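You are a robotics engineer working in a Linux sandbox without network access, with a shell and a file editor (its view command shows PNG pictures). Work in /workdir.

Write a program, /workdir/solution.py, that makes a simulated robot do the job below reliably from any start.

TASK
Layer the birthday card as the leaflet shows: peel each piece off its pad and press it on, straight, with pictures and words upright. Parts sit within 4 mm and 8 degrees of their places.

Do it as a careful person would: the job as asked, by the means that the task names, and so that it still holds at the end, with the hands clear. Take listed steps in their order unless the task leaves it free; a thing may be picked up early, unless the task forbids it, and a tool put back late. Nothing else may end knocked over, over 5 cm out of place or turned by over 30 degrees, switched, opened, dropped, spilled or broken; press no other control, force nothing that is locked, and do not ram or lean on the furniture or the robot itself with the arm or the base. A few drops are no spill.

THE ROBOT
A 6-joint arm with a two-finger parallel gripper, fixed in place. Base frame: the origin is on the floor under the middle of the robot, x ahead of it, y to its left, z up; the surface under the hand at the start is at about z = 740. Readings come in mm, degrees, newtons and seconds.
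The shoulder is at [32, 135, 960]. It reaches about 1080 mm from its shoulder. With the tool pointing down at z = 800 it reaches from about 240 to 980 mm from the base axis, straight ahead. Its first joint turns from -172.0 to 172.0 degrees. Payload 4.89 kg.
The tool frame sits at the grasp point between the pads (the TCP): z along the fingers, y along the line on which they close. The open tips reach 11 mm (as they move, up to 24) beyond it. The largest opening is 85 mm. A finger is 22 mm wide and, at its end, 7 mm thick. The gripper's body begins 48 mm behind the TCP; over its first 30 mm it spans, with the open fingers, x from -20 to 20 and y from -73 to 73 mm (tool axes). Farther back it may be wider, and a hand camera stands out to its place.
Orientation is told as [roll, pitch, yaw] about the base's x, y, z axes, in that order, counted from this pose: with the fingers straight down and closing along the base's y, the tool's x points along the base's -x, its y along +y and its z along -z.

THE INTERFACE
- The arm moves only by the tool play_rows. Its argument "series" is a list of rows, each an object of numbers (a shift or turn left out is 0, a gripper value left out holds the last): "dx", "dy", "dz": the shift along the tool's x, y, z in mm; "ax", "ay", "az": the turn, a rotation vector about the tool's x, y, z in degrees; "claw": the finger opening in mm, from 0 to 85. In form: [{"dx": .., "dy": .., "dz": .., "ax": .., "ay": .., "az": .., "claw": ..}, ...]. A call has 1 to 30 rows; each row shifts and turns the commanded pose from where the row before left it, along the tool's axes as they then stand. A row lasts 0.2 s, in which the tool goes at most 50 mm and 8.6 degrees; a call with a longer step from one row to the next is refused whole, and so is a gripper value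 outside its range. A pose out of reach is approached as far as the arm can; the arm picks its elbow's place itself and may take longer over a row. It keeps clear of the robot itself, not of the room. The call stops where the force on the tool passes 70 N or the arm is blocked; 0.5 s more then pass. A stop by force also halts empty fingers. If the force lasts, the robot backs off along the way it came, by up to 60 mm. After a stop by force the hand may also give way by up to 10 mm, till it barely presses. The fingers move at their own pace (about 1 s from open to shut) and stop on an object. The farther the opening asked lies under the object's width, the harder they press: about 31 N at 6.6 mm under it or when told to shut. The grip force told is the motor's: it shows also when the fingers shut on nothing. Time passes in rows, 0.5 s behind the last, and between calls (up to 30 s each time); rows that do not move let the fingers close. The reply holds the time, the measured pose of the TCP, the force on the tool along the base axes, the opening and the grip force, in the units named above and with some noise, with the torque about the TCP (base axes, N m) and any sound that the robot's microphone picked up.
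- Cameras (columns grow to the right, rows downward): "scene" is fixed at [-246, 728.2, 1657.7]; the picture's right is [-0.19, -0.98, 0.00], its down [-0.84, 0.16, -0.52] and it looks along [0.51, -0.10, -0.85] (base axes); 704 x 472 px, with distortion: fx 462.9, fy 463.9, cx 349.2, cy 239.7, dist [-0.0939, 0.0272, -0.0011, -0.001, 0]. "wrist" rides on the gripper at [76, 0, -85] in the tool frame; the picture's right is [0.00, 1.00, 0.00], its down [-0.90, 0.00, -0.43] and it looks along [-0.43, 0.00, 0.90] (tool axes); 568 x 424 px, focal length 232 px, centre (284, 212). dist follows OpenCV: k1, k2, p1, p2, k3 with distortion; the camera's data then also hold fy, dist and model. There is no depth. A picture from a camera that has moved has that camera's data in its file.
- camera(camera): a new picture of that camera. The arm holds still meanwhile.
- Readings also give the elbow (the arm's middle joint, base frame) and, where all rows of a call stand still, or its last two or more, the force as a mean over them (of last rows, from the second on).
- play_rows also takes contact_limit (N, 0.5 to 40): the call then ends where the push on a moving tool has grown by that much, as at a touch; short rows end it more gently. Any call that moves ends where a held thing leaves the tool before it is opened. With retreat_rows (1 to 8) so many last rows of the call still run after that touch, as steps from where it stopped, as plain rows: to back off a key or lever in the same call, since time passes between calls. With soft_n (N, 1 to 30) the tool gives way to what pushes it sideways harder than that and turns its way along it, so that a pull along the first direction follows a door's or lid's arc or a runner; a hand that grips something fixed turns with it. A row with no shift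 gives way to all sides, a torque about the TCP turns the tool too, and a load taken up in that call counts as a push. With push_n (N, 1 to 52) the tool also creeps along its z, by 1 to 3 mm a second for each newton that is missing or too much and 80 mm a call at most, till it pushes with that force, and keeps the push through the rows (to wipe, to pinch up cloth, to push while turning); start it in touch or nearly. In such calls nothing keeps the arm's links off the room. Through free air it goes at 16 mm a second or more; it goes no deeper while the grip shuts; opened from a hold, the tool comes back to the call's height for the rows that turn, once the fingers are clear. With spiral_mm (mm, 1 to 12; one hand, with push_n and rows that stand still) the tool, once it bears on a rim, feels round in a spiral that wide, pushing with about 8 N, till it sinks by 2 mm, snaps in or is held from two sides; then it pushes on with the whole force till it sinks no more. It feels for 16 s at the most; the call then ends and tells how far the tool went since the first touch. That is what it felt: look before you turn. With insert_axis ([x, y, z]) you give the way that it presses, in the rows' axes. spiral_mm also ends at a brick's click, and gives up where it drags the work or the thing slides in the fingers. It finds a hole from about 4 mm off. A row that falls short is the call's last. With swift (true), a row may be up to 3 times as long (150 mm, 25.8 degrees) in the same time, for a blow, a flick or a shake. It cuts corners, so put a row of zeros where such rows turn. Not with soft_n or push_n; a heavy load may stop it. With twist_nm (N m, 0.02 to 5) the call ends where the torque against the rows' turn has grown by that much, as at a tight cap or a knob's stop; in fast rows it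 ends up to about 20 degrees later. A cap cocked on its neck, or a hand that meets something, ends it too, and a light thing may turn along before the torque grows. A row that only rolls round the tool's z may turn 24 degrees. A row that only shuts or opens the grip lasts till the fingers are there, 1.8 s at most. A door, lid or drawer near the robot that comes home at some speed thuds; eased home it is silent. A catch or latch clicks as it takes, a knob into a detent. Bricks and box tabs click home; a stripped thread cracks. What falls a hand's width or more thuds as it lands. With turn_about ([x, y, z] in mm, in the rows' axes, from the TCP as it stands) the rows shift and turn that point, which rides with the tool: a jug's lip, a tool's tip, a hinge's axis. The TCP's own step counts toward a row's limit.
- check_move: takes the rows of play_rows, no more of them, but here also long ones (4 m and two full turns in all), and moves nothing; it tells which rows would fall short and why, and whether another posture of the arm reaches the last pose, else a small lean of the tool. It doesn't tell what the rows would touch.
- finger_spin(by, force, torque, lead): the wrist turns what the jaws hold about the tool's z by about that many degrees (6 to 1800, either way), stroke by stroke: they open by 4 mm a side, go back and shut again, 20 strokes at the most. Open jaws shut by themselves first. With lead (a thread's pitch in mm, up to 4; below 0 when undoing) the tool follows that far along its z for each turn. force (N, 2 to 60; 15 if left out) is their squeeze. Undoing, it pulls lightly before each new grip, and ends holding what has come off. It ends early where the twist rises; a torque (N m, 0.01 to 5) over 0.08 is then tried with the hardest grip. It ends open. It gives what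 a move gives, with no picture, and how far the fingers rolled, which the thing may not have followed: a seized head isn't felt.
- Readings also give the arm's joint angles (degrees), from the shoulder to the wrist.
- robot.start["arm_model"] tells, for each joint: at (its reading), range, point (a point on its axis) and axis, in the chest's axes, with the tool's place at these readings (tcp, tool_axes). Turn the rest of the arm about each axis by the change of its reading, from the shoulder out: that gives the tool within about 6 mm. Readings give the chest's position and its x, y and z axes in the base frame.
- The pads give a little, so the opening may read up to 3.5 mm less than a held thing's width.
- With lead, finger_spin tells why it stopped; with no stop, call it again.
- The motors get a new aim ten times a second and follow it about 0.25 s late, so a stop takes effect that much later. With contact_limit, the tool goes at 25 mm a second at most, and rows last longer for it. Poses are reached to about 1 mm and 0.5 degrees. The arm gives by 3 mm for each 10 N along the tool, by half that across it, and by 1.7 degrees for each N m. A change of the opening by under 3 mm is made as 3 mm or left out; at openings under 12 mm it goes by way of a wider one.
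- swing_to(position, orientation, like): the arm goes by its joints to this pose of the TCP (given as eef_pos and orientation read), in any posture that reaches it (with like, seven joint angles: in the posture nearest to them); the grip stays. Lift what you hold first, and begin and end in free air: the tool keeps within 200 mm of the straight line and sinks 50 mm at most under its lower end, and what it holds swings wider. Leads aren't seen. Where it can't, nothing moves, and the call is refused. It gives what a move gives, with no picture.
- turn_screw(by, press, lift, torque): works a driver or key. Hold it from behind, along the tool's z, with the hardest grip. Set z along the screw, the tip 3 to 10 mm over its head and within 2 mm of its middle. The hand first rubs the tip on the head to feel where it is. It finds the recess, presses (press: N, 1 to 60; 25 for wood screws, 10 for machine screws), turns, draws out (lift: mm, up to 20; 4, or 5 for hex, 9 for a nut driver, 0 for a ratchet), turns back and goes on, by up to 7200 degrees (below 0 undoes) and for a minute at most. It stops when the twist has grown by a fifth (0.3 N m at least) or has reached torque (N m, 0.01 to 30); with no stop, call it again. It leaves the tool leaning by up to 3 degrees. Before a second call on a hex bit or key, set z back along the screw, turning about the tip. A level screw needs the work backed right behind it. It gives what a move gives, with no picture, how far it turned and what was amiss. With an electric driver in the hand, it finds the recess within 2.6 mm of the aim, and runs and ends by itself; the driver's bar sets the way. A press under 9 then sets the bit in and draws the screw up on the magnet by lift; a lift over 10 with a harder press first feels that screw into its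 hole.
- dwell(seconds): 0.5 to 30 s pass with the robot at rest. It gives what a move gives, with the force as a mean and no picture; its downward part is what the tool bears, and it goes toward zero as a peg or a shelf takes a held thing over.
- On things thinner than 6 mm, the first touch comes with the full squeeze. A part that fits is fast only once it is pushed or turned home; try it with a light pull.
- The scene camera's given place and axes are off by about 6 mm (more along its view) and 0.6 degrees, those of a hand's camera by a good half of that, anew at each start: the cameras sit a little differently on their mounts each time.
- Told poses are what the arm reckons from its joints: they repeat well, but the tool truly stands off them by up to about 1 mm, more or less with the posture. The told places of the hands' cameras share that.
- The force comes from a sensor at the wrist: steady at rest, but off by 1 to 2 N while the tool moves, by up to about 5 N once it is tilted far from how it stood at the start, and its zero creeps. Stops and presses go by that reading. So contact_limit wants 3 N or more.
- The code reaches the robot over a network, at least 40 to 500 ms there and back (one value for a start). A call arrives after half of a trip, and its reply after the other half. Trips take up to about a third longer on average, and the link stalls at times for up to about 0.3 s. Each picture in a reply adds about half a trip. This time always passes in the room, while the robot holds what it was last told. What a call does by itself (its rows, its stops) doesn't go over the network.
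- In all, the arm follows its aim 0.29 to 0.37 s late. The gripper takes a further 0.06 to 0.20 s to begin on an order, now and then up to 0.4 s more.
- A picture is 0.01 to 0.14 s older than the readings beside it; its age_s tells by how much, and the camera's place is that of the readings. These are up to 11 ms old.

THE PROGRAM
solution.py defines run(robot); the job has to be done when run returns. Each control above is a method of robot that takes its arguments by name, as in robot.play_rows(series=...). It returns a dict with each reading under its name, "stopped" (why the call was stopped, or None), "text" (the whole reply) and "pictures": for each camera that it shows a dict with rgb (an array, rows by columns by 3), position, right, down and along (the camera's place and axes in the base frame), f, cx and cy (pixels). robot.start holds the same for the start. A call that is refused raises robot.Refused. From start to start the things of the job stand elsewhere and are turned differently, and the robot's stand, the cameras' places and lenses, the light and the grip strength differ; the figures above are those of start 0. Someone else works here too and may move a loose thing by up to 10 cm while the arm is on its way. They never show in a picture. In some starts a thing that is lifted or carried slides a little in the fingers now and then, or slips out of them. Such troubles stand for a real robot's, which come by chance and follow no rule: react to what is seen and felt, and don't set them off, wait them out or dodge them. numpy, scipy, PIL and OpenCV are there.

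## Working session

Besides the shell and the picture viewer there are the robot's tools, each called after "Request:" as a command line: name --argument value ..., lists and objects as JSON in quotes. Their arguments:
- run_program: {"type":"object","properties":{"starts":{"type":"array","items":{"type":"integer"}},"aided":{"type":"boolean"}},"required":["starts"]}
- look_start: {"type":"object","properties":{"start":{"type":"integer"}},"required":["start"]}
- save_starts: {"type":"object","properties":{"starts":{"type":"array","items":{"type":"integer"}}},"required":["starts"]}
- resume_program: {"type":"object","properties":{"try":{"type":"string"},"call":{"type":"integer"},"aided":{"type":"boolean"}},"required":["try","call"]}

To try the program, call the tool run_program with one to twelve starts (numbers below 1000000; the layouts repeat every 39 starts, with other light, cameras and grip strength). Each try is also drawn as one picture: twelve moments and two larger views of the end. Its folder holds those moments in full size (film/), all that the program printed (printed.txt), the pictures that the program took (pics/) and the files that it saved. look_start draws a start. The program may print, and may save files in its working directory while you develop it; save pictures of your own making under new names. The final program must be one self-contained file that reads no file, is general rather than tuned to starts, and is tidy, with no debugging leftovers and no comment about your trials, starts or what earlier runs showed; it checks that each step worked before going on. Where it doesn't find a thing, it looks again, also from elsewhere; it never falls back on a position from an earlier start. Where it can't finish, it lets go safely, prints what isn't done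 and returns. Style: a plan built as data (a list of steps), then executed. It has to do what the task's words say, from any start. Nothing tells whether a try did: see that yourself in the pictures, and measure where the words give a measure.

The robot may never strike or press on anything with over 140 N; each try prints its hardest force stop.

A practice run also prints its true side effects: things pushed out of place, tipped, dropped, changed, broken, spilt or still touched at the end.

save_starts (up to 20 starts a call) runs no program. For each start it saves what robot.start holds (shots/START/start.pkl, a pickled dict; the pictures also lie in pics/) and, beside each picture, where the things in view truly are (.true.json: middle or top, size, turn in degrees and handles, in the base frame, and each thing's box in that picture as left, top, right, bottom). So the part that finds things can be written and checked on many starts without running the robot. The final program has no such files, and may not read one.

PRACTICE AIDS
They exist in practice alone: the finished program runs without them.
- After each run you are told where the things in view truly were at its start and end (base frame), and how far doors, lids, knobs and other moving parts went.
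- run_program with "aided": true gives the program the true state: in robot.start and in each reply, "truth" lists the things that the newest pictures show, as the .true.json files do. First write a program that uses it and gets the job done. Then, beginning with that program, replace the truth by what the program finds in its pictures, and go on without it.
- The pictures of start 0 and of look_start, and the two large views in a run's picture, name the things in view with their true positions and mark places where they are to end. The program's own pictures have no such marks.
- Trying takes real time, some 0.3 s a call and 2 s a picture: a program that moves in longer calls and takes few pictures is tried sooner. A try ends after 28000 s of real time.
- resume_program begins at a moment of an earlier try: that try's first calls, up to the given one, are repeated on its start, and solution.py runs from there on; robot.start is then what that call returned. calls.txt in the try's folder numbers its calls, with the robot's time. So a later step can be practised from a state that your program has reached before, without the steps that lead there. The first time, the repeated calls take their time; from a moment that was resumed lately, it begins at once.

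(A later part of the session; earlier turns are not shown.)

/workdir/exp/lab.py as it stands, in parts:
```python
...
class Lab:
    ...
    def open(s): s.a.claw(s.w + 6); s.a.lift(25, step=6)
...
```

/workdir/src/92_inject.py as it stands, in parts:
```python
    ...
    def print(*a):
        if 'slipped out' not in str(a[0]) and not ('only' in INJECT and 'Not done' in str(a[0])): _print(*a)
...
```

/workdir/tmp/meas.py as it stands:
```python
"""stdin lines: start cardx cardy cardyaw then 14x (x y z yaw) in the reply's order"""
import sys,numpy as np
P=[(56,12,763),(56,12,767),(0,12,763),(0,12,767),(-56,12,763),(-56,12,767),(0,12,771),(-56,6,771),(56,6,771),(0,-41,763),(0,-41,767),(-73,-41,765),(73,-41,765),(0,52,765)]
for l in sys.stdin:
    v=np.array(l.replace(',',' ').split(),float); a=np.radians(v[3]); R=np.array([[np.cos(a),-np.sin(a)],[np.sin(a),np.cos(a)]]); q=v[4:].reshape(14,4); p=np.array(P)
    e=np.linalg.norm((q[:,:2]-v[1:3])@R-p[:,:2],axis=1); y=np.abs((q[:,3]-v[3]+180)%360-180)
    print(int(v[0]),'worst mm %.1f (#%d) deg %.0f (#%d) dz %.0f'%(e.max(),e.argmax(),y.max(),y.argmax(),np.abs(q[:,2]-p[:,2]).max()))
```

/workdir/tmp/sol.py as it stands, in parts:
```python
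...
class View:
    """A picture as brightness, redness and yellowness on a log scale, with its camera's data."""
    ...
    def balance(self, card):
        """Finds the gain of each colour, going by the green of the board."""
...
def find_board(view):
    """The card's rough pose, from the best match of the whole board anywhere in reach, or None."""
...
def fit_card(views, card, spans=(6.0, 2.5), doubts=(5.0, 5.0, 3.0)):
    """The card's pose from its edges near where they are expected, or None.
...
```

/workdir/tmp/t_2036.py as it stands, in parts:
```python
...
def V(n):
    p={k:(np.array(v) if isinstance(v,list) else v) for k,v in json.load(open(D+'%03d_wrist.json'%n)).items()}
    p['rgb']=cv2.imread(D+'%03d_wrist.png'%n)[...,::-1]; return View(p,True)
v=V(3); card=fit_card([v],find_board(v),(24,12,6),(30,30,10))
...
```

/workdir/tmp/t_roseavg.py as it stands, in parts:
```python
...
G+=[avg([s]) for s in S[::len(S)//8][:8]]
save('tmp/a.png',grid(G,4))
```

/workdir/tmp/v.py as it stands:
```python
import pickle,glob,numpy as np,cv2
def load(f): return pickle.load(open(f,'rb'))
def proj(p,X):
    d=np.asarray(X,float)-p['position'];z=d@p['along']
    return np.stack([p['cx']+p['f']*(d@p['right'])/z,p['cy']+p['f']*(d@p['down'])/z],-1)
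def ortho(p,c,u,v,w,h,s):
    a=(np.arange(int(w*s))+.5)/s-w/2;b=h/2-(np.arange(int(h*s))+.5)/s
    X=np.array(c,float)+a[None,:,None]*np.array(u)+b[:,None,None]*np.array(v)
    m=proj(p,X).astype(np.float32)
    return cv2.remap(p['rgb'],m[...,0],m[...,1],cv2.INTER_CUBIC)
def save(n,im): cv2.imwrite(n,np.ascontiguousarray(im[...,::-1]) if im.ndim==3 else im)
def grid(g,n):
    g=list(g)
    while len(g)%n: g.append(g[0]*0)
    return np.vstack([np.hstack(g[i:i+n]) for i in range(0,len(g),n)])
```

Request:
run_program --starts '[3003,3005,3007,3008,3009,3010]'

```text
start 3003: the program ran to its end; ended at 629 s after 423 calls; force stops 0; side effects: none; picture: runs/083_start3003/film.png
truly, at the start (base frame, mm): floral mat middle [110.0, 753.0, 766.0], turned -45.0 degrees; dandelion tile middle [180.0, 824.0, 766.0], turned -45.0 degrees; floral mat middle [52.0, 811.0, 766.0], turned -45.0 degrees; dandelion tile middle [122.0, 882.0, 766.0], turned -45.0 degrees; floral mat middle [-6.0, 869.0, 766.0], turned -45.0 degrees; dandelion tile middle [64.0, 940.0, 766.0], turned -45.0 degrees; mug topper middle [484.0, 520.0, 766.0], turned -45.0 degrees; purple butterfly topper middle [428.0, 576.0, 766.0], turned -45.0 degrees; yellow butterfly topper middle [541.0, 463.0, 766.0], turned -45.0 degrees; champagne foil strip middle [293.0, 795.0, 766.0], turned -45.0 degrees; sentiment strip middle [400.0, 689.0, 766.0], turned -45.0 degrees; paper rose middle [357.0, 506.0, 769.0], turned -45.0 degrees; paper rose middle [400.0, 463.0, 769.0], turned -45.0 degrees; resin bow middle [456.0, 407.0, 768.0], turned -45.0 degrees
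truly, at the end (base frame, mm): floral mat middle [293.0, 610.0, 763.0], turned -45.0 degrees; dandelion tile middle [293.0, 610.0, 767.0], turned -45.0 degrees; floral mat middle [253.0, 649.0, 763.0], turned -45.0 degrees; dandelion tile middle [253.0, 650.0, 767.0], turned -44.0 degrees; floral mat middle [214.0, 689.0, 763.0], turned -44.0 degrees; dandelion tile middle [212.0, 689.0, 767.0], turned -45.0 degrees; mug topper middle [253.0, 650.0, 771.0], turned -45.0 degrees; purple butterfly topper middle [209.0, 686.0, 771.0], turned -45.0 degrees; yellow butterfly topper middle [289.0, 606.0, 771.0], turned -45.0 degrees; champagne foil strip middle [216.0, 612.0, 763.0], turned -45.0 degrees; sentiment strip middle [215.0, 612.0, 767.0], turned -45.0 degrees; paper rose middle [163.0, 664.0, 765.0], turned -45.0 degrees; paper rose middle [267.0, 560.0, 765.0], turned -46.0 degrees; resin bow middle [281.0, 678.0, 765.0], turned -45.0 degrees; penciled card blank middle [244.0, 640.0, 760.0], turned -45.0 degrees; card making board middle [283.0, 679.0, 752.0], turned -45.0 degrees
The card is finished.

start 3005: the program ran to its end; ended at 614 s after 409 calls; force stops 0; side effects: none; picture: runs/083_start3005/film.png
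truly, at the start (base frame, mm): floral mat middle [110.0, 753.0, 766.0], turned -45.0 degrees; dandelion tile middle [180.0, 824.0, 766.0], turned -45.0 degrees; floral mat middle [52.0, 811.0, 766.0], turned -45.0 degrees; dandelion tile middle [122.0, 882.0, 766.0], turned -45.0 degrees; floral mat middle [-6.0, 869.0, 766.0], turned -45.0 degrees; dandelion tile middle [64.0, 940.0, 766.0], turned -45.0 degrees; mug topper middle [484.0, 520.0, 766.0], turned -45.0 degrees; purple butterfly topper middle [428.0, 576.0, 766.0], turned -45.0 degrees; yellow butterfly topper middle [541.0, 463.0, 766.0], turned -45.0 degrees; champagne foil strip middle [293.0, 795.0, 766.0], turned -45.0 degrees; sentiment strip middle [400.0, 689.0, 766.0], turned -45.0 degrees; paper rose middle [357.0, 506.0, 769.0], turned -45.0 degrees; paper rose middle [400.0, 463.0, 769.0], turned -45.0 degrees; resin bow middle [456.0, 407.0, 768.0], turned -45.0 degrees; penciled card blank middle [244.0, 640.0, 760.0], turned -45.0 degrees; card making board middle [283.0, 679.0, 752.0], turned -45.0 degrees
truly, at the end (base frame, mm): floral mat middle [291.0, 611.0, 763.0], turned -45.0 degrees; dandelion tile middle [291.0, 610.0, 767.0], turned -45.0 degrees; floral mat middle [252.0, 650.0, 763.0], turned -45.0 degrees; dandelion tile middle [252.0, 648.0, 767.0], turned -45.0 degrees; floral mat middle [212.0, 689.0, 763.0], turned -45.0 degrees; dandelion tile middle [212.0, 689.0, 767.0], turned -44.0 degrees; mug topper middle [252.0, 649.0, 771.0], turned -46.0 degrees; purple butterfly topper middle [209.0, 684.0, 771.0], turned -46.0 degrees; yellow butterfly topper middle [287.0, 605.0, 771.0], turned -45.0 degrees; champagne foil strip middle [214.0, 611.0, 763.0],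 turned -45.0 degrees; sentiment strip middle [215.0, 612.0, 767.0], turned -45.0 degrees; paper rose middle [163.0, 663.0, 765.0], turned -46.0 degrees; paper rose middle [266.0, 560.0, 765.0], turned -47.0 degrees; resin bow middle [280.0, 678.0, 765.0], turned -44.0 degrees; penciled card blank middle [244.0, 641.0, 760.0], turned -45.0 degrees; card making board middle [283.0, 679.0, 752.0], turned -45.0 degrees
The card is finished.

start 3007: the program ran to its end; ended at 633 s after 432 calls; force stops 0; side effects: none; picture: runs/083_start3007/film.png
truly, at the start (base frame, mm): floral mat middle [180.0, 753.0, 766.0], turned -45.0 degrees; dandelion tile middle [251.0, 824.0, 766.0], turned -45.0 degrees; floral mat middle [122.0, 811.0, 766.0], turned -45.0 degrees; dandelion tile middle [193.0, 882.0, 766.0], turned -45.0 degrees; floral mat middle [64.0, 869.0, 766.0], turned -45.0 degrees; dandelion tile middle [135.0, 940.0, 766.0], turned -45.0 degrees; mug topper middle [555.0, 520.0, 766.0], turned -45.0 degrees; purple butterfly topper middle [499.0, 576.0, 766.0], turned -45.0 degrees; yellow butterfly topper middle [612.0, 463.0, 766.0], turned -45.0 degrees; champagne foil strip middle [364.0, 795.0, 766.0], turned -45.0 degrees; sentiment strip middle [470.0, 689.0, 766.0], turned -45.0 degrees; paper rose middle [428.0, 506.0, 769.0], turned -45.0 degrees; paper rose middle [470.0, 463.0, 769.0], turned -45.0 degrees; resin bow middle [527.0, 407.0, 768.0], turned -45.0 degrees
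truly, at the end (base frame, mm): floral mat middle [362.0, 610.0, 763.0], turned -45.0 degrees; dandelion tile middle [362.0, 609.0, 767.0], turned -45.0 degrees; floral mat middle [323.0, 649.0, 763.0], turned -45.0 degrees; dandelion tile middle [323.0, 648.0, 767.0], turned -45.0 degrees; floral mat middle [283.0, 689.0, 763.0], turned -45.0 degrees; dandelion tile middle [283.0, 688.0, 767.0], turned -45.0 degrees; mug topper middle [323.0, 649.0, 771.0], turned -46.0 degrees; purple butterfly topper middle [280.0, 685.0, 771.0], turned -45.0 degrees; yellow butterfly topper middle [357.0, 605.0, 771.0], turned -45.0 degrees; champagne foil strip middle [286.0, 610.0, 763.0], turned -45.0 degrees; sentiment strip middle [285.0, 612.0, 767.0], turned -45.0 degrees; paper rose middle [233.0, 663.0, 765.0], turned -47.0 degrees; paper rose middle [337.0, 560.0, 765.0], turned -45.0 degrees; resin bow middle [351.0, 677.0, 765.0], turned -45.0 degrees; penciled card blank middle [315.0, 640.0, 760.0], turned -45.0 degrees; card making board middle [354.0, 679.0, 752.0], turned -45.0 degrees
carry failed on the rose for (-73, -41): it slid in the fingers
The card is finished.

start 3008: the program ran to its end; ended at 629 s after 412 calls; force stops 0; side effects: none; picture: runs/083_start3008/film.png
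truly, at the start (base frame, mm): floral mat middle [110.0, 753.0, 766.0], turned -45.0 degrees; dandelion tile middle [180.0, 824.0, 766.0], turned -45.0 degrees; floral mat middle [52.0, 811.0, 766.0], turned -45.0 degrees; dandelion tile middle [122.0, 882.0, 766.0], turned -45.0 degrees; floral mat middle [-6.0, 869.0, 766.0], turned -45.0 degrees; dandelion tile middle [64.0, 940.0, 766.0], turned -45.0 degrees; mug topper middle [484.0, 520.0, 766.0], turned -45.0 degrees; purple butterfly topper middle [428.0, 576.0, 766.0], turned -45.0 degrees; yellow butterfly topper middle [541.0, 463.0, 766.0], turned -45.0 degrees; champagne foil strip middle [293.0, 795.0, 766.0], turned -45.0 degrees; sentiment strip middle [400.0, 689.0, 766.0], turned -45.0 degrees; paper rose middle [357.0, 506.0, 769.0], turned -45.0 degrees; paper rose middle [400.0, 463.0, 769.0], turned -45.0 degrees; resin bow middle [456.0, 407.0, 768.0], turned -45.0 degrees
truly, at the end (base frame, mm): floral mat middle [294.0, 608.0, 763.0], turned -45.0 degrees; dandelion tile middle [292.0, 608.0, 767.0], turned -45.0 degrees; floral mat middle [253.0, 649.0, 763.0], turned -45.0 degrees; dandelion tile middle [253.0, 648.0, 767.0], turned -45.0 degrees; floral mat middle [213.0, 688.0, 763.0], turned -45.0 degrees; dandelion tile middle [213.0, 689.0, 767.0], turned -45.0 degrees; mug topper middle [253.0, 649.0, 771.0], turned -46.0 degrees; purple butterfly topper middle [208.0, 685.0, 771.0], turned -46.0 degrees; yellow butterfly topper middle [288.0, 604.0, 771.0], turned -47.0 degrees; champagne foil strip middle [215.0, 611.0, 763.0], turned -45.0 degrees; sentiment strip middle [214.0, 611.0, 767.0], turned -45.0 degrees; paper rose middle [164.0, 663.0, 765.0], turned -47.0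 degrees; paper rose middle [267.0, 558.0, 765.0], turned -47.0 degrees; resin bow middle [280.0, 678.0, 765.0], turned -45.0 degrees; penciled card blank middle [244.0, 640.0, 760.0], turned -45.0 degrees; card making board middle [283.0, 679.0, 752.0], turned -45.0 degrees
The card is finished.

start 3009: the program ran to its end; ended at 756 s after 440 calls; force stops 0; side effects: none; picture: runs/083_start3009/film.png
truly, at the start (base frame, mm): floral mat middle [180.0, 753.0, 766.0], turned -45.0 degrees; dandelion tile middle [251.0, 824.0, 766.0], turned -45.0 degrees; floral mat middle [122.0, 811.0, 766.0], turned -45.0 degrees; dandelion tile middle [193.0, 882.0, 766.0], turned -45.0 degrees; floral mat middle [64.0, 869.0, 766.0], turned -45.0 degrees; dandelion tile middle [135.0, 940.0, 766.0], turned -45.0 degrees; mug topper middle [555.0, 520.0, 766.0], turned -45.0 degrees; purple butterfly topper middle [499.0, 576.0, 766.0], turned -45.0 degrees; yellow butterfly topper middle [612.0, 463.0, 766.0], turned -45.0 degrees; champagne foil strip middle [364.0, 795.0, 766.0], turned -45.0 degrees; sentiment strip middle [470.0, 689.0, 766.0], turned -45.0 degrees; paper rose middle [428.0, 506.0, 769.0], turned -45.0 degrees; paper rose middle [470.0, 463.0, 769.0], turned -45.0 degrees; resin bow middle [527.0, 407.0, 768.0], turned -45.0 degrees; penciled card blank middle [315.0, 640.0, 760.0], turned -45.0 degrees; card making board middle [354.0, 679.0, 752.0], turned -45.0 degrees
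truly, at the end (base frame, mm): floral mat middle [364.0, 610.0, 763.0], turned -45.0 degrees; dandelion tile middle [363.0, 610.0, 767.0], turned -45.0 degrees; floral mat middle [324.0, 649.0, 763.0], turned -45.0 degrees; dandelion tile middle [323.0, 650.0, 767.0], turned -45.0 degrees; floral mat middle [283.0, 689.0, 763.0], turned -45.0 degrees; dandelion tile middle [284.0, 689.0, 767.0], turned -45.0 degrees; mug topper middle [323.0, 650.0, 771.0], turned -47.0 degrees; purple butterfly topper middle [279.0, 685.0, 771.0], turned -44.0 degrees; yellow butterfly topper middle [359.0, 606.0, 771.0], turned -45.0 degrees; champagne foil strip middle [286.0, 612.0, 763.0], turned -45.0 degrees; sentiment strip middle [286.0, 612.0, 767.0], turned -45.0 degrees; paper rose middle [234.0, 664.0, 765.0], turned -47.0 degrees; paper rose middle [337.0, 561.0, 765.0], turned -46.0 degrees; resin bow middle [352.0, 678.0, 765.0], turned -45.0 degrees; penciled card blank middle [315.0, 641.0, 760.0], turned -45.0 degrees; card making board middle [354.0, 679.0, 752.0], turned -45.0 degrees
The card is finished.

start 3010: the program ran to its end; ended at 575 s after 402 calls; force stops 0; side effects: none; picture: runs/083_start3010/film.png
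truly, at the start (base frame, mm): floral mat middle [560.0, 505.0, 766.0], turned -90.0 degrees; dandelion tile middle [660.0, 505.0, 766.0], turned -90.0 degrees; floral mat middle [560.0, 587.0, 766.0], turned -90.0 degrees; dandelion tile middle [660.0, 587.0, 766.0], turned -90.0 degrees; floral mat middle [560.0, 669.0, 766.0], turned -90.0 degrees; dandelion tile middle [660.0, 669.0, 766.0], turned -90.0 degrees; mug topper middle [660.0, 75.0, 766.0], turned -90.0 degrees; purple butterfly topper middle [660.0, 155.0, 766.0], turned -90.0 degrees; yellow butterfly topper middle [660.0, -5.0, 766.0], turned -90.0 degrees; champagne foil strip middle [720.0, 405.0, 766.0], turned -90.0 degrees; sentiment strip middle [720.0, 255.0, 766.0], turned -90.0 degrees; paper rose middle [560.0, 155.0, 769.0], turned -90.0 degrees; paper rose middle [560.0, 95.0, 769.0], turned -90.0 degrees; resin bow middle [560.0, 15.0, 768.0], turned -90.0 degrees
truly, at the end (base frame, mm): floral mat middle [587.0, 275.0, 763.0], turned -90.0 degrees; dandelion tile middle [586.0, 274.0, 767.0], turned -90.0 degrees; floral mat middle [587.0, 330.0, 763.0], turned -90.0 degrees; dandelion tile middle [587.0, 331.0, 767.0], turned -90.0 degrees; floral mat middle [586.0, 386.0, 763.0], turned -90.0 degrees; dandelion tile middle [587.0, 386.0, 767.0], turned -90.0 degrees; mug topper middle [587.0, 331.0, 771.0], turned -91.0 degrees; purple butterfly topper middle [581.0, 387.0, 771.0], turned -90.0 degrees; yellow butterfly topper middle [581.0, 275.0, 771.0], turned -90.0 degrees; champagne foil strip middle [534.0, 331.0, 763.0], turned -90.0 degrees; sentiment strip middle [534.0, 330.0, 767.0], turned -90.0 degrees; paper rose middle [534.0, 402.0, 765.0], turned -89.0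 degrees; paper rose middle [534.0, 258.0, 765.0], turned -91.0 degrees; resin bow middle [627.0, 330.0, 765.0], turned -90.0 degrees; penciled card blank middle [575.0, 330.0, 760.0], turned -90.0 degrees; card making board middle [630.0, 330.0, 752.0], turned -90.0 degrees
The card is finished.
```

```bash
cd /workdir && python3 tmp/meas.py <<'E' | tee -a tmp/final3_results.txt
3003 244 640 -45 293 610 763 -45 293 610 767 -45 253 649 763 -45 253 650 767 -44 214 689 763 -44 212 689 767 -45 253 650 771 -45 209 686 771 -45 289 606 771 -45 216 612 763 -45 215 612 767 -45 163 664 765 -45 267 560 765 -46 281 678 765 -45
3005 244 641 -45 291 611 763 -45 291 610 767 -45 252 650 763 -45 252 648 767 -45 212 689 763 -45 212 689 767 -44 252 649 771 -46 209 684 771 -46 287 605 771 -45 214 611 763 -45 215 612 767 -45 163 663 765 -46 266 560 765 -47 280 678 765 -44
3007 315 640 -45 362 610 763 -45 362 609 767 -45 323 649 763 -45 323 648 767 -45 283 689 763 -45 283 688 767 -45 323 649 771 -46 280 685 771 -45 357 605 771 -45 286 610 763 -45 285 612 767 -45 233 663 765 -47 337 560 765 -45 351 677 765 -45
3008 244 640 -45 294 608 763 -45 292 608 767 -45 253 649 763 -45 253 648 767 -45 213 688 763 -45 213 689 767 -45 253 649 771 -46 208 685 771 -46 288 604 771 -47 215 611 763 -45 214 611 767 -45 164 663 765 -47 267 558 765 -47 280 678 765 -45
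3009 315 641 -45 364 610 763 -45 363 610 767 -45 324 649 763 -45 323 650 767 -45 283 689 763 -45 284 689 767 -45 323 650 771 -47 279 685 771 -44 359 606 771 -45 286 612 763 -45 286 612 767 -45 234 664 765 -47 337 561 765 -46 352 678 765 -45
3010 575 330 -90 587 275 763 -90 586 274 767 -90 587 330 763 -90 587 331 767 -90 586 386 763 -90 587 386 767 -90 587 331 771 -91 581 387 771 -90 581 275 771 -90 534 331 763 -90 534 330 767 -90 534 402 765 -89 534 258 765 -91 627 330 765 -90
E
```

```text
3003 worst mm 2.2 (#7) deg 1 (#3) dz 0
3005 worst mm 1.6 (#3) deg 2 (#12) dz 0
3007 worst mm 1.9 (#8) deg 2 (#11) dz 0
3008 worst mm 2.1 (#0) deg 2 (#8) dz 0
3009 worst mm 0.9 (#0) deg 2 (#6) dz 0
3010 worst mm 1.0 (#1) deg 1 (#6) dz 0
```

View /workdir/runs/083_start3007/film.png

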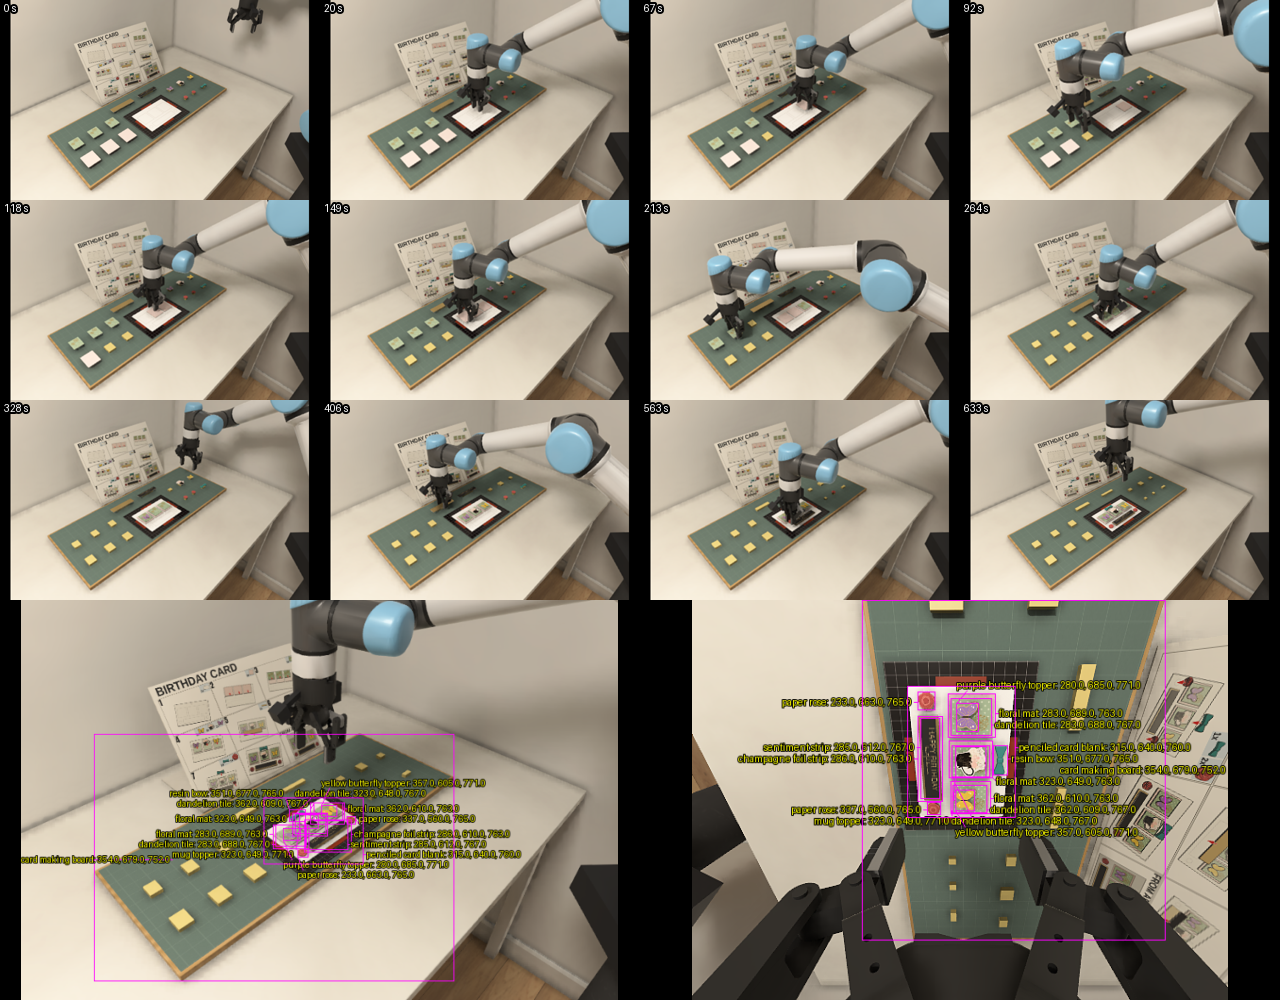

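Request:
run_program --starts '[3012,3014,3016,3017,3018,3019,3021,3023]'

```text
start 3012: the program ran to its end; ended at 644 s after 403 calls; force stops 0; side effects: none; picture: runs/084_start3012/film.png
truly, at the start (base frame, mm): floral mat middle [560.0, 455.0, 766.0], turned -90.0 degrees; dandelion tile middle [660.0, 455.0, 766.0], turned -90.0 degrees; floral mat middle [560.0, 537.0, 766.0], turned -90.0 degrees; dandelion tile middle [660.0, 537.0, 766.0], turned -90.0 degrees; floral mat middle [560.0, 619.0, 766.0], turned -90.0 degrees; dandelion tile middle [660.0, 619.0, 766.0], turned -90.0 degrees; mug topper middle [660.0, 25.0, 766.0], turned -90.0 degrees; purple butterfly topper middle [660.0, 105.0, 766.0], turned -90.0 degrees; yellow butterfly topper middle [660.0, -55.0, 766.0], turned -90.0 degrees; champagne foil strip middle [720.0, 355.0, 766.0], turned -90.0 degrees; sentiment strip middle [720.0, 205.0, 766.0], turned -90.0 degrees; paper rose middle [560.0, 105.0, 769.0], turned -90.0 degrees; paper rose middle [560.0, 45.0, 769.0], turned -90.0 degrees; resin bow middle [560.0, -35.0, 768.0], turned -90.0 degrees; penciled card blank middle [575.0, 280.0, 760.0], turned -90.0 degrees; card making board middle [630.0, 280.0, 752.0], turned -90.0 degrees
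truly, at the end (base frame, mm): floral mat middle [587.0, 224.0, 763.0], turned -90.0 degrees; dandelion tile middle [586.0, 224.0, 767.0], turned -90.0 degrees; floral mat middle [586.0, 280.0, 763.0], turned -90.0 degrees; dandelion tile middle [587.0, 280.0, 767.0], turned -90.0 degrees; floral mat middle [586.0, 336.0, 763.0], turned -90.0 degrees; dandelion tile middle [587.0, 337.0, 767.0], turned -90.0 degrees; mug topper middle [586.0, 280.0, 771.0], turned -91.0 degrees; purple butterfly topper middle [581.0, 337.0, 771.0], turned -90.0 degrees; yellow butterfly topper middle [581.0, 225.0, 771.0], turned -90.0 degrees; champagne foil strip middle [533.0, 281.0, 763.0], turned -90.0 degrees; sentiment strip middle [533.0, 281.0, 767.0], turned -90.0 degrees; paper rose middle [533.0, 354.0, 765.0], turned -92.0 degrees; paper rose middle [533.0, 207.0, 765.0], turned -91.0 degrees; resin bow middle [626.0, 280.0, 765.0], turned -90.0 degrees; penciled card blank middle [575.0, 280.0, 760.0], turned -90.0 degrees; card making board middle [630.0, 280.0, 752.0], turned -90.0 degrees
The card is finished.

start 3014: the program ran to its end; ended at 582 s after 418 calls; force stops 0; side effects: none; picture: runs/084_start3014/film.png
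truly, at the start (base frame, mm): floral mat middle [145.0, 788.0, 766.0], turned -45.0 degrees; dandelion tile middle [216.0, 859.0, 766.0], turned -45.0 degrees; floral mat middle [87.0, 846.0, 766.0], turned -45.0 degrees; dandelion tile middle [158.0, 917.0, 766.0], turned -45.0 degrees; floral mat middle [29.0, 904.0, 766.0], turned -45.0 degrees; dandelion tile middle [100.0, 975.0, 766.0], turned -45.0 degrees; mug topper middle [519.0, 555.0, 766.0], turned -45.0 degrees; purple butterfly topper middle [463.0, 612.0, 766.0], turned -45.0 degrees; yellow butterfly topper middle [576.0, 499.0, 766.0], turned -45.0 degrees; champagne foil strip middle [329.0, 831.0, 766.0], turned -45.0 degrees; sentiment strip middle [435.0, 725.0, 766.0], turned -45.0 degrees; paper rose middle [392.0, 541.0, 769.0], turned -45.0 degrees; paper rose middle [435.0, 499.0, 769.0], turned -45.0 degrees; resin bow middle [491.0, 442.0, 768.0], turned -45.0 degrees
truly, at the end (base frame, mm): floral mat middle [327.0, 643.0, 763.0], turned -45.0 degrees; dandelion tile middle [328.0, 643.0, 767.0], turned -45.0 degrees; floral mat middle [288.0, 683.0, 763.0], turned -45.0 degrees; dandelion tile middle [287.0, 683.0, 767.0], turned -45.0 degrees; floral mat middle [248.0, 723.0, 763.0], turned -45.0 degrees; dandelion tile middle [247.0, 723.0, 767.0], turned -45.0 degrees; mug topper middle [287.0, 684.0, 771.0], turned -45.0 degrees; purple butterfly topper middle [243.0, 718.0, 771.0], turned -46.0 degrees; yellow butterfly topper middle [322.0, 639.0, 771.0], turned -44.0 degrees; champagne foil strip middle [250.0, 645.0, 763.0], turned -45.0 degrees; sentiment strip middle [250.0, 645.0, 767.0], turned -45.0 degrees; paper rose middle [198.0, 697.0, 765.0], turned -46.0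 degrees; paper rose middle [302.0, 594.0, 765.0], turned -47.0 degrees; resin bow middle [316.0, 712.0, 765.0], turned -45.0 degrees; penciled card blank middle [279.0, 675.0, 760.0], turned -45.0 degrees; card making board middle [318.0, 714.0, 752.0], turned -45.0 degrees
The card is finished.

start 3016: the program ran to its end; ended at 663 s after 424 calls; force stops 0; side effects: none; picture: runs/084_start3016/film.png
truly, at the start (base frame, mm): floral mat middle [145.0, 718.0, 766.0], turned -45.0 degrees; dandelion tile middle [216.0, 788.0, 766.0], turned -45.0 degrees; floral mat middle [87.0, 776.0, 766.0], turned -45.0 degrees; dandelion tile middle [158.0, 846.0, 766.0], turned -45.0 degrees; floral mat middle [29.0, 834.0, 766.0], turned -45.0 degrees; dandelion tile middle [100.0, 904.0, 766.0], turned -45.0 degrees; mug topper middle [519.0, 484.0, 766.0], turned -45.0 degrees; purple butterfly topper middle [463.0, 541.0, 766.0], turned -45.0 degrees; yellow butterfly topper middle [576.0, 428.0, 766.0], turned -45.0 degrees; champagne foil strip middle [329.0, 760.0, 766.0], turned -45.0 degrees; sentiment strip middle [435.0, 654.0, 766.0], turned -45.0 degrees; paper rose middle [392.0, 470.0, 769.0], turned -45.0 degrees; paper rose middle [435.0, 428.0, 769.0], turned -45.0 degrees; resin bow middle [491.0, 371.0, 768.0], turned -45.0 degrees
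truly, at the end (base frame, mm): floral mat middle [327.0, 572.0, 763.0], turned -45.0 degrees; dandelion tile middle [326.0, 573.0, 767.0], turned -45.0 degrees; floral mat middle [287.0, 612.0, 763.0], turned -45.0 degrees; dandelion tile middle [288.0, 613.0, 767.0], turned -45.0 degrees; floral mat middle [248.0, 652.0, 763.0], turned -45.0 degrees; dandelion tile middle [247.0, 653.0, 767.0], turned -45.0 degrees; mug topper middle [286.0, 613.0, 771.0], turned -47.0 degrees; purple butterfly topper middle [242.0, 648.0, 771.0], turned -46.0 degrees; yellow butterfly topper middle [323.0, 568.0, 771.0], turned -45.0 degrees; champagne foil strip middle [253.0, 575.0, 763.0], turned -45.0 degrees; sentiment strip middle [253.0, 575.0, 767.0], turned -45.0 degrees; paper rose middle [198.0, 626.0, 765.0], turned -46.0 degrees; paper rose middle [301.0, 522.0, 765.0], turned -46.0 degrees; resin bow middle [315.0, 642.0, 765.0], turned -45.0 degrees; penciled card blank middle [279.0, 604.0, 760.0], turned -45.0 degrees; card making board middle [318.0, 643.0, 752.0], turned -45.0 degrees
carry failed on the rose for (73, -41): it slid in the fingers
The card is finished.

start 3017: the program ran to its end; ended at 541 s after 419 calls; force stops 0; side effects: none; picture: runs/084_start3017/film.png
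truly, at the start (base frame, mm): floral mat middle [145.0, 788.0, 766.0], turned -45.0 degrees; dandelion tile middle [216.0, 859.0, 766.0], turned -45.0 degrees; floral mat middle [87.0, 846.0, 766.0], turned -45.0 degrees; dandelion tile middle [158.0, 917.0, 766.0], turned -45.0 degrees; floral mat middle [29.0, 904.0, 766.0], turned -45.0 degrees; dandelion tile middle [100.0, 975.0, 766.0], turned -45.0 degrees; mug topper middle [519.0, 555.0, 766.0], turned -45.0 degrees; purple butterfly topper middle [463.0, 612.0, 766.0], turned -45.0 degrees; yellow butterfly topper middle [576.0, 499.0, 766.0], turned -45.0 degrees; champagne foil strip middle [329.0, 831.0, 766.0], turned -45.0 degrees; sentiment strip middle [435.0, 725.0, 766.0], turned -45.0 degrees; paper rose middle [392.0, 541.0, 769.0], turned -45.0 degrees; paper rose middle [435.0, 499.0, 769.0], turned -45.0 degrees; resin bow middle [491.0, 442.0, 768.0], turned -45.0 degrees
truly, at the end (base frame, mm): floral mat middle [327.0, 644.0, 763.0], turned -45.0 degrees; dandelion tile middle [327.0, 644.0, 767.0], turned -45.0 degrees; floral mat middle [287.0, 684.0, 763.0], turned -44.0 degrees; dandelion tile middle [288.0, 683.0, 767.0], turned -45.0 degrees; floral mat middle [248.0, 723.0, 763.0], turned -45.0 degrees; dandelion tile middle [247.0, 724.0, 767.0], turned -45.0 degrees; mug topper middle [288.0, 685.0, 771.0], turned -46.0 degrees; purple butterfly topper middle [244.0, 719.0, 771.0], turned -44.0 degrees; yellow butterfly topper middle [323.0, 639.0, 771.0], turned -44.0 degrees; champagne foil strip middle [226.0, 617.0, 762.0], turned -44.0 degrees; sentiment strip middle [252.0, 649.0, 763.0], turned -44.0 degrees; paper rose middle [392.0, 541.0, 769.0], turned -45.0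 degrees; paper rose middle [435.0, 499.0, 769.0], turned -45.0 degrees; resin bow middle [491.0, 442.0, 768.0], turned -45.0 degrees; penciled card blank middle [279.0, 675.0, 760.0], turned -45.0 degrees; card making board middle [318.0, 714.0, 752.0], turned -45.0 degrees
press failed on the sentiment strip for (0, -41): it doesn't lie at the height of its layer
retrieve failed on the sentiment strip for (0, -41): the fingers didn't close on it
retrieve failed on the sentiment strip for (0, -41): the fingers didn't close on it
retrieve failed on the sentiment strip for (0, -41): the fingers didn't close on it
retrieve failed on the sentiment strip for (0, -41): the fingers didn't close on it
retrieve failed on the sentiment strip for (0, -41): the fingers didn't close on it
Not done: the sentiment strip for (0, -41); the bow for (0, 52); the rose for (-73, -41); the rose for (73, -41)

start 3018: the program ran to its end; ended at 618 s after 403 calls; force stops 0; side effects: none; picture: runs/084_start3018/film.png
truly, at the start (base frame, mm): floral mat middle [216.0, 718.0, 766.0], turned -45.0 degrees; dandelion tile middle [286.0, 788.0, 766.0], turned -45.0 degrees; floral mat middle [158.0, 776.0, 766.0], turned -45.0 degrees; dandelion tile middle [228.0, 846.0, 766.0], turned -45.0 degrees; floral mat middle [100.0, 834.0, 766.0], turned -45.0 degrees; dandelion tile middle [170.0, 904.0, 766.0], turned -45.0 degrees; mug topper middle [590.0, 484.0, 766.0], turned -45.0 degrees; purple butterfly topper middle [534.0, 541.0, 766.0], turned -45.0 degrees; yellow butterfly topper middle [647.0, 428.0, 766.0], turned -45.0 degrees; champagne foil strip middle [400.0, 760.0, 766.0], turned -45.0 degrees; sentiment strip middle [506.0, 654.0, 766.0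], turned -45.0 degrees; paper rose middle [463.0, 470.0, 769.0], turned -45.0 degrees; paper rose middle [506.0, 428.0, 769.0], turned -45.0 degrees; resin bow middle [562.0, 371.0, 768.0], turned -45.0 degrees; penciled card blank middle [350.0, 605.0, 760.0], turned -45.0 degrees; card making board middle [389.0, 643.0, 752.0], turned -45.0 degrees
truly, at the end (base frame, mm): floral mat middle [398.0, 574.0, 763.0], turned -45.0 degrees; dandelion tile middle [398.0, 573.0, 767.0], turned -45.0 degrees; floral mat middle [358.0, 613.0, 763.0], turned -45.0 degrees; dandelion tile middle [358.0, 613.0, 767.0], turned -45.0 degrees; floral mat middle [319.0, 653.0, 763.0], turned -45.0 degrees; dandelion tile middle [319.0, 653.0, 767.0], turned -45.0 degrees; mug topper middle [358.0, 614.0, 771.0], turned -46.0 degrees; purple butterfly topper middle [314.0, 649.0, 771.0], turned -45.0 degrees; yellow butterfly topper middle [394.0, 570.0, 771.0], turned -45.0 degrees; champagne foil strip middle [321.0, 575.0, 763.0], turned -45.0 degrees; sentiment strip middle [321.0, 576.0, 767.0], turned -45.0 degrees; paper rose middle [269.0, 627.0, 765.0], turned -45.0 degrees; paper rose middle [372.0, 524.0, 765.0], turned -46.0 degrees; resin bow middle [386.0, 642.0, 765.0], turned -45.0 degrees; penciled card blank middle [350.0, 605.0, 760.0], turned -45.0 degrees; card making board middle [389.0, 643.0, 752.0], turned -45.0 degrees
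The card is finished.

start 3019: the program ran to its end; ended at 783 s after 513 calls; force stops 0; side effects: none; picture: runs/084_start3019/film.png
truly, at the start (base frame, mm): floral mat middle [560.0, 505.0, 766.0], turned -90.0 degrees; dandelion tile middle [660.0, 505.0, 766.0], turned -90.0 degrees; floral mat middle [560.0, 587.0, 766.0], turned -90.0 degrees; dandelion tile middle [660.0, 587.0, 766.0], turned -90.0 degrees; floral mat middle [560.0, 669.0, 766.0], turned -90.0 degrees; dandelion tile middle [660.0, 669.0, 766.0], turned -90.0 degrees; mug topper middle [660.0, 75.0, 766.0], turned -90.0 degrees; purple butterfly topper middle [660.0, 155.0, 766.0], turned -90.0 degrees; yellow butterfly topper middle [660.0, -5.0, 766.0], turned -90.0 degrees; champagne foil strip middle [720.0, 405.0, 766.0], turned -90.0 degrees; sentiment strip middle [720.0, 255.0, 766.0], turned -90.0 degrees; paper rose middle [560.0, 155.0, 769.0], turned -90.0 degrees; paper rose middle [560.0, 95.0, 769.0], turned -90.0 degrees; resin bow middle [560.0, 15.0, 768.0], turned -90.0 degrees
truly, at the end (base frame, mm): floral mat middle [587.0, 274.0, 763.0], turned -90.0 degrees; dandelion tile middle [587.0, 275.0, 767.0], turned -90.0 degrees; floral mat middle [588.0, 329.0, 763.0], turned -90.0 degrees; dandelion tile middle [588.0, 330.0, 767.0], turned -90.0 degrees; floral mat middle [588.0, 387.0, 763.0], turned -90.0 degrees; dandelion tile middle [588.0, 387.0, 767.0], turned -90.0 degrees; mug topper middle [588.0, 330.0, 771.0], turned -91.0 degrees; purple butterfly topper middle [583.0, 387.0, 771.0], turned -90.0 degrees; yellow butterfly topper middle [582.0, 273.0, 771.0], turned -89.0 degrees; champagne foil strip middle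 [534.0, 331.0, 763.0], turned -90.0 degrees; sentiment strip middle [535.0, 331.0, 767.0], turned -90.0 degrees; paper rose middle [534.0, 403.0, 765.0], turned -90.0 degrees; paper rose middle [534.0, 258.0, 765.0], turned -165.0 degrees; resin bow middle [628.0, 331.0, 765.0], turned -90.0 degrees; penciled card blank middle [575.0, 330.0, 760.0], turned -90.0 degrees; card making board middle [630.0, 330.0, 752.0], turned -90.0 degrees
peel failed on the floral mat for (56, 12): it slipped out of the fingers
release failed on the rose for (-73, -41): it doesn't lie in its place
carry failed on the rose for (73, -41): it slipped out of the fingers
The card is finished.

start 3021: the program ran to its end; ended at 569 s after 387 calls; force stops 0; side effects: none; picture: runs/084_start3021/film.png
truly, at the start (base frame, mm): floral mat middle [110.0, 753.0, 766.0], turned -45.0 degrees; dandelion tile middle [180.0, 824.0, 766.0], turned -45.0 degrees; floral mat middle [52.0, 811.0, 766.0], turned -45.0 degrees; dandelion tile middle [122.0, 882.0, 766.0], turned -45.0 degrees; floral mat middle [-6.0, 869.0, 766.0], turned -45.0 degrees; dandelion tile middle [64.0, 940.0, 766.0], turned -45.0 degrees; mug topper middle [484.0, 520.0, 766.0], turned -45.0 degrees; purple butterfly topper middle [428.0, 576.0, 766.0], turned -45.0 degrees; yellow butterfly topper middle [541.0, 463.0, 766.0], turned -45.0 degrees; champagne foil strip middle [293.0, 795.0, 766.0], turned -45.0 degrees; sentiment strip middle [400.0, 689.0, 766.0], turned -45.0 degrees; paper rose middle [357.0, 506.0, 769.0], turned -45.0 degrees; paper rose middle [400.0, 463.0, 769.0], turned -45.0 degrees; resin bow middle [456.0, 407.0, 768.0], turned -45.0 degrees; penciled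 card blank middle [244.0, 640.0, 760.0], turned -45.0 degrees; card making board middle [283.0, 679.0, 752.0], turned -45.0 degrees
truly, at the end (base frame, mm): floral mat middle [293.0, 610.0, 763.0], turned -45.0 degrees; dandelion tile middle [293.0, 610.0, 767.0], turned -45.0 degrees; floral mat middle [254.0, 649.0, 763.0], turned -46.0 degrees; dandelion tile middle [253.0, 650.0, 767.0], turned -45.0 degrees; floral mat middle [213.0, 690.0, 763.0], turned -45.0 degrees; dandelion tile middle [214.0, 690.0, 767.0], turned -45.0 degrees; mug topper middle [253.0, 650.0, 771.0], turned -46.0 degrees; purple butterfly topper middle [209.0, 686.0, 771.0], turned -44.0 degrees; yellow butterfly topper middle [288.0, 606.0, 771.0], turned -45.0 degrees; champagne foil strip middle [216.0, 612.0, 763.0], turned -45.0 degrees; sentiment strip middle [216.0, 612.0, 767.0], turned -45.0 degrees; paper rose middle [164.0, 664.0, 765.0], turned -45.0 degrees; paper rose middle [268.0, 560.0, 765.0], turned -45.0 degrees; resin bow middle [281.0, 677.0, 765.0], turned -45.0 degrees; penciled card blank middle [244.0, 641.0, 760.0], turned -45.0 degrees; card making board middle [283.0, 679.0, 752.0], turned -45.0 degrees
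The card is finished.

start 3023: the program ran to its end; ended at 607 s after 411 calls; force stops 0; side effects: none; picture: runs/084_start3023/film.png
truly, at the start (base frame, mm): floral mat middle [560.0, 455.0, 766.0], turned -90.0 degrees; dandelion tile middle [660.0, 455.0, 766.0], turned -90.0 degrees; floral mat middle [560.0, 537.0, 766.0], turned -90.0 degrees; dandelion tile middle [660.0, 537.0, 766.0], turned -90.0 degrees; floral mat middle [560.0, 619.0, 766.0], turned -90.0 degrees; dandelion tile middle [660.0, 619.0, 766.0], turned -90.0 degrees; mug topper middle [660.0, 25.0, 766.0], turned -90.0 degrees; purple butterfly topper middle [660.0, 105.0, 766.0], turned -90.0 degrees; yellow butterfly topper middle [660.0, -55.0, 766.0], turned -90.0 degrees; champagne foil strip middle [720.0, 355.0, 766.0], turned -90.0 degrees; sentiment strip middle [720.0, 205.0, 766.0], turned -90.0 degrees; paper rose middle [560.0, 105.0, 769.0], turned -90.0 degrees; paper rose middle [560.0, 45.0, 769.0], turned -90.0 degrees; resin bow middle [560.0, -35.0, 768.0], turned -90.0 degrees; penciled card blank middle [575.0, 280.0, 760.0], turned -90.0 degrees; card making board middle [630.0, 280.0, 752.0], turned -90.0 degrees
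truly, at the end (base frame, mm): floral mat middle [587.0, 224.0, 763.0], turned -90.0 degrees; dandelion tile middle [588.0, 225.0, 767.0], turned -91.0 degrees; floral mat middle [587.0, 281.0, 763.0], turned -90.0 degrees; dandelion tile middle [588.0, 279.0, 767.0], turned -90.0 degrees; floral mat middle [588.0, 337.0, 763.0], turned -90.0 degrees; dandelion tile middle [588.0, 337.0, 767.0], turned -90.0 degrees; mug topper middle [588.0, 281.0, 771.0], turned -90.0 degrees; purple butterfly topper middle [583.0, 337.0, 771.0], turned -91.0 degrees; yellow butterfly topper middle [582.0, 224.0, 771.0], turned -90.0 degrees; champagne foil strip middle [535.0, 280.0, 763.0], turned -90.0 degrees; sentiment strip middle [535.0, 280.0, 767.0], turned -90.0 degrees; paper rose middle [534.0, 353.0, 765.0], turned -91.0 degrees; paper rose middle [535.0, 206.0, 765.0], turned -91.0 degrees; resin bow middle [628.0, 280.0, 765.0], turned -90.0 degrees; penciled card blank middle [575.0, 281.0, 760.0], turned -90.0 degrees; card making board middle [630.0, 280.0, 752.0], turned -90.0 degrees
The card is finished.
```

```bash
cd /workdir && python3 tmp/meas.py <<'E' | tee -a tmp/final3_results.txt
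3012 575 280 -90 587 224 763 -90 586 224 767 -90 586 280 763 -90 587 280 767 -90 586 336 763 -90 587 337 767 -90 586 280 771 -91 581 337 771 -90 581 225 771 -90 533 281 763 -90 533 281 767 -90 533 354 765 -92 533 207 765 -91 626 280 765 -90
3014 279 675 -45 327 643 763 -45 328 643 767 -45 288 683 763 -45 287 683 767 -45 248 723 763 -45 247 723 767 -45 287 684 771 -45 243 718 771 -46 322 639 771 -44 250 645 763 -45 250 645 767 -45 198 697 765 -46 302 594 765 -47 316 712 765 -45
3016 279 604 -45 327 572 763 -45 326 573 767 -45 287 612 763 -45 288 613 767 -45 248 652 763 -45 247 653 767 -45 286 613 771 -47 242 648 771 -46 323 568 771 -45 253 575 763 -45 253 575 767 -45 198 626 765 -46 301 522 765 -46 315 642 765 -45
3018 350 605 -45 398 574 763 -45 398 573 767 -45 358 613 763 -45 358 613 767 -45 319 653 763 -45 319 653 767 -45 358 614 771 -46 314 649 771 -45 394 570 771 -45 321 575 763 -45 321 576 767 -45 269 627 765 -45 372 524 765 -46 386 642 765 -45
3019 575 330 -90 587 274 763 -90 587 275 767 -90 588 329 763 -90 588 330 767 -90 588 387 763 -90 588 387 767 -90 588 330 771 -91 583 387 771 -90 582 273 771 -89 534 331 763 -90 535 331 767 -90 534 403 765 -90 534 258 765 -165 628 331 765 -90
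3021 244 641 -45 293 610 763 -45 293 610 767 -45 254 649 763 -46 253 650 767 -45 213 690 763 -45 214 690 767 -45 253 650 771 -46 209 686 771 -44 288 606 771 -45 216 612 763 -45 216 612 767 -45 164 664 765 -45 268 560 765 -45 281 677 765 -45
3023 575 281 -90 587 224 763 -90 588 225 767 -91 587 281 763 -90 588 279 767 -90 588 337 763 -90 588 337 767 -90 588 281 771 -90 583 337 771 -91 582 224 771 -90 535 280 763 -90 535 280 767 -90 534 353 765 -91 535 206 765 -91 628 280 765 -90
E
cat > tmp/rp.py <<'E'
"""helpers for unaided runs: R=Run('runs/084_start3017'); R.V(n); R.sheet([n..])"""
import sys,json,glob; sys.path.insert(0,'tmp')
from sol import *
from v import save,grid
class Run:
    def __init__(s,d):
        s.d=d+'/pics/'; s.m=np.zeros(6); s.card=None; s.N=sorted(int(f[-14:-11]) for f in glob.glob(s.d+'*_wrist.png'))
        v=s.V(s.N[1]); card=fit_card([v],find_board(v),(24,12,6),(30,30,10))
        vs=[s.V(n) for n in s.N[2:6]]; md=(10,10,20,1,1,.5)
        card=fit_card(vs,card,(24,12,5,2),(30,30,10,.02,*md)); s.card=fit_card(vs,card,(8,3,1.5),(5,5,3,.02,*md)); s.m=vs[0].mount
    def V(s,n):
        p={k:(np.array(v) if isinstance(v,list) else v) for k,v in json.load(open(s.d+'%03d_wrist.json'%n)).items()}
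        p['rgb']=np.ascontiguousarray(cv2.imread(s.d+'%03d_wrist.png'%n)[...,::-1]); v=View(p,True); v.mount=s.m
        if s.card: v.balance(s.card)
        return v
    def sheet(s,ns,cols=4,k=0.56):
        G=[]
        for n in ns:
            im=cv2.resize(s.V(n).picture['rgb'],None,fx=k,fy=k,interpolation=cv2.INTER_AREA); cv2.putText(im,str(n),(4,18),0,.6,(255,0,255),2); G.append(im)
        save('tmp/a.png',grid(G,cols))
E
python3 -c "
import sys;sys.path.insert(0,'tmp')
from rp import *
R=Run('runs/084_start3017');print(R.N[50:]);R.sheet(R.N[54:70])"
```

```text
3012 worst mm 1.4 (#9) deg 2 (#11) dz 0
3014 worst mm 1.3 (#1) deg 2 (#12) dz 0
3016 worst mm 3.0 (#9) deg 2 (#6) dz 0
3018 worst mm 1.0 (#9) deg 1 (#6) dz 0
3019 worst mm 2.2 (#7) deg 75 (#12) dz 0
3021 worst mm 1.6 (#2) deg 1 (#2) dz 0
3023 worst mm 2.2 (#3) deg 1 (#1) dz 0Traceback (most recent call last):
  File "<string>", line 4, in <module>
    R=Run('runs/084_start3017');print(R.N[50:]);R.sheet(R.N[54:70])
  File "/workdir/tmp/rp.py", line 7, in __init__
    s.d=d+'/pics/'; s.m=np.zeros(6); s.card=None; s.N=sorted(int(f[-14:-11]) for f in glob.glob(s.d+'*_wrist.png'))
                                                      ~~~~~~^^^^^^^^^^^^^^^^^^^^^^^^^^^^^^^^^^^^^^^^^^^^^^^^^^^^^^^
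  File "/workdir/tmp/rp.py", line 7, in <genexpr>
    s.d=d+'/pics/'; s.m=np.zeros(6); s.card=None; s.N=sorted(int(f[-14:-11]) for f in glob.glob(s.d+'*_wrist.png'))
                                                             ~~~^^^^^^^^^^^^
ValueError: invalid literal for int() with base 10: '/11'
```

View /workdir/tmp/a.png

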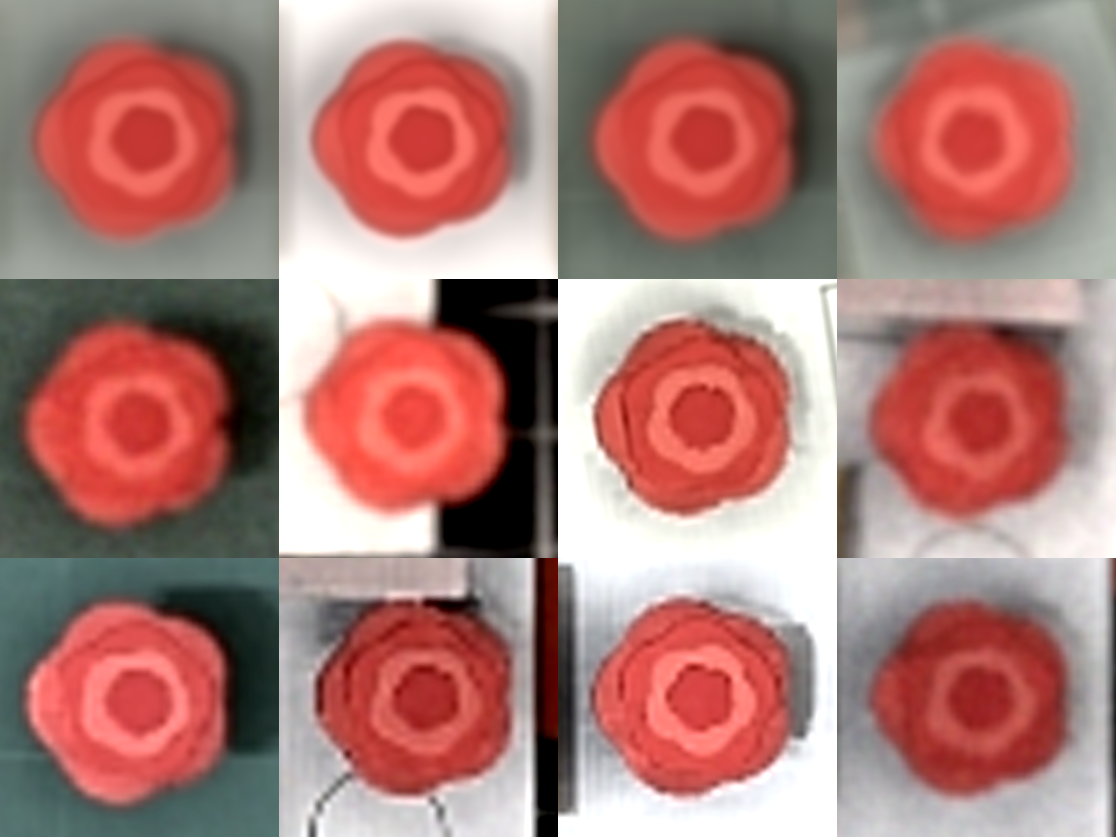

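```bash
cd /workdir && sed -i 's/f\[-14:-11\]/f[-13:-10]/' tmp/rp.py && python3 -c "
import sys;sys.path.insert(0,'tmp')
from rp import *
R=Run('runs/084_start3017');print(R.N[50:]);R.sheet(R.N[54:66])"
```

```text
[296, 301, 308, 310, 313, 325, 333, 340, 342, 345, 354, 359, 365, 367, 376, 378, 385, 387, 399, 401, 411, 414, 422, 424, 431, 433, 442, 444, 451, 453]
```

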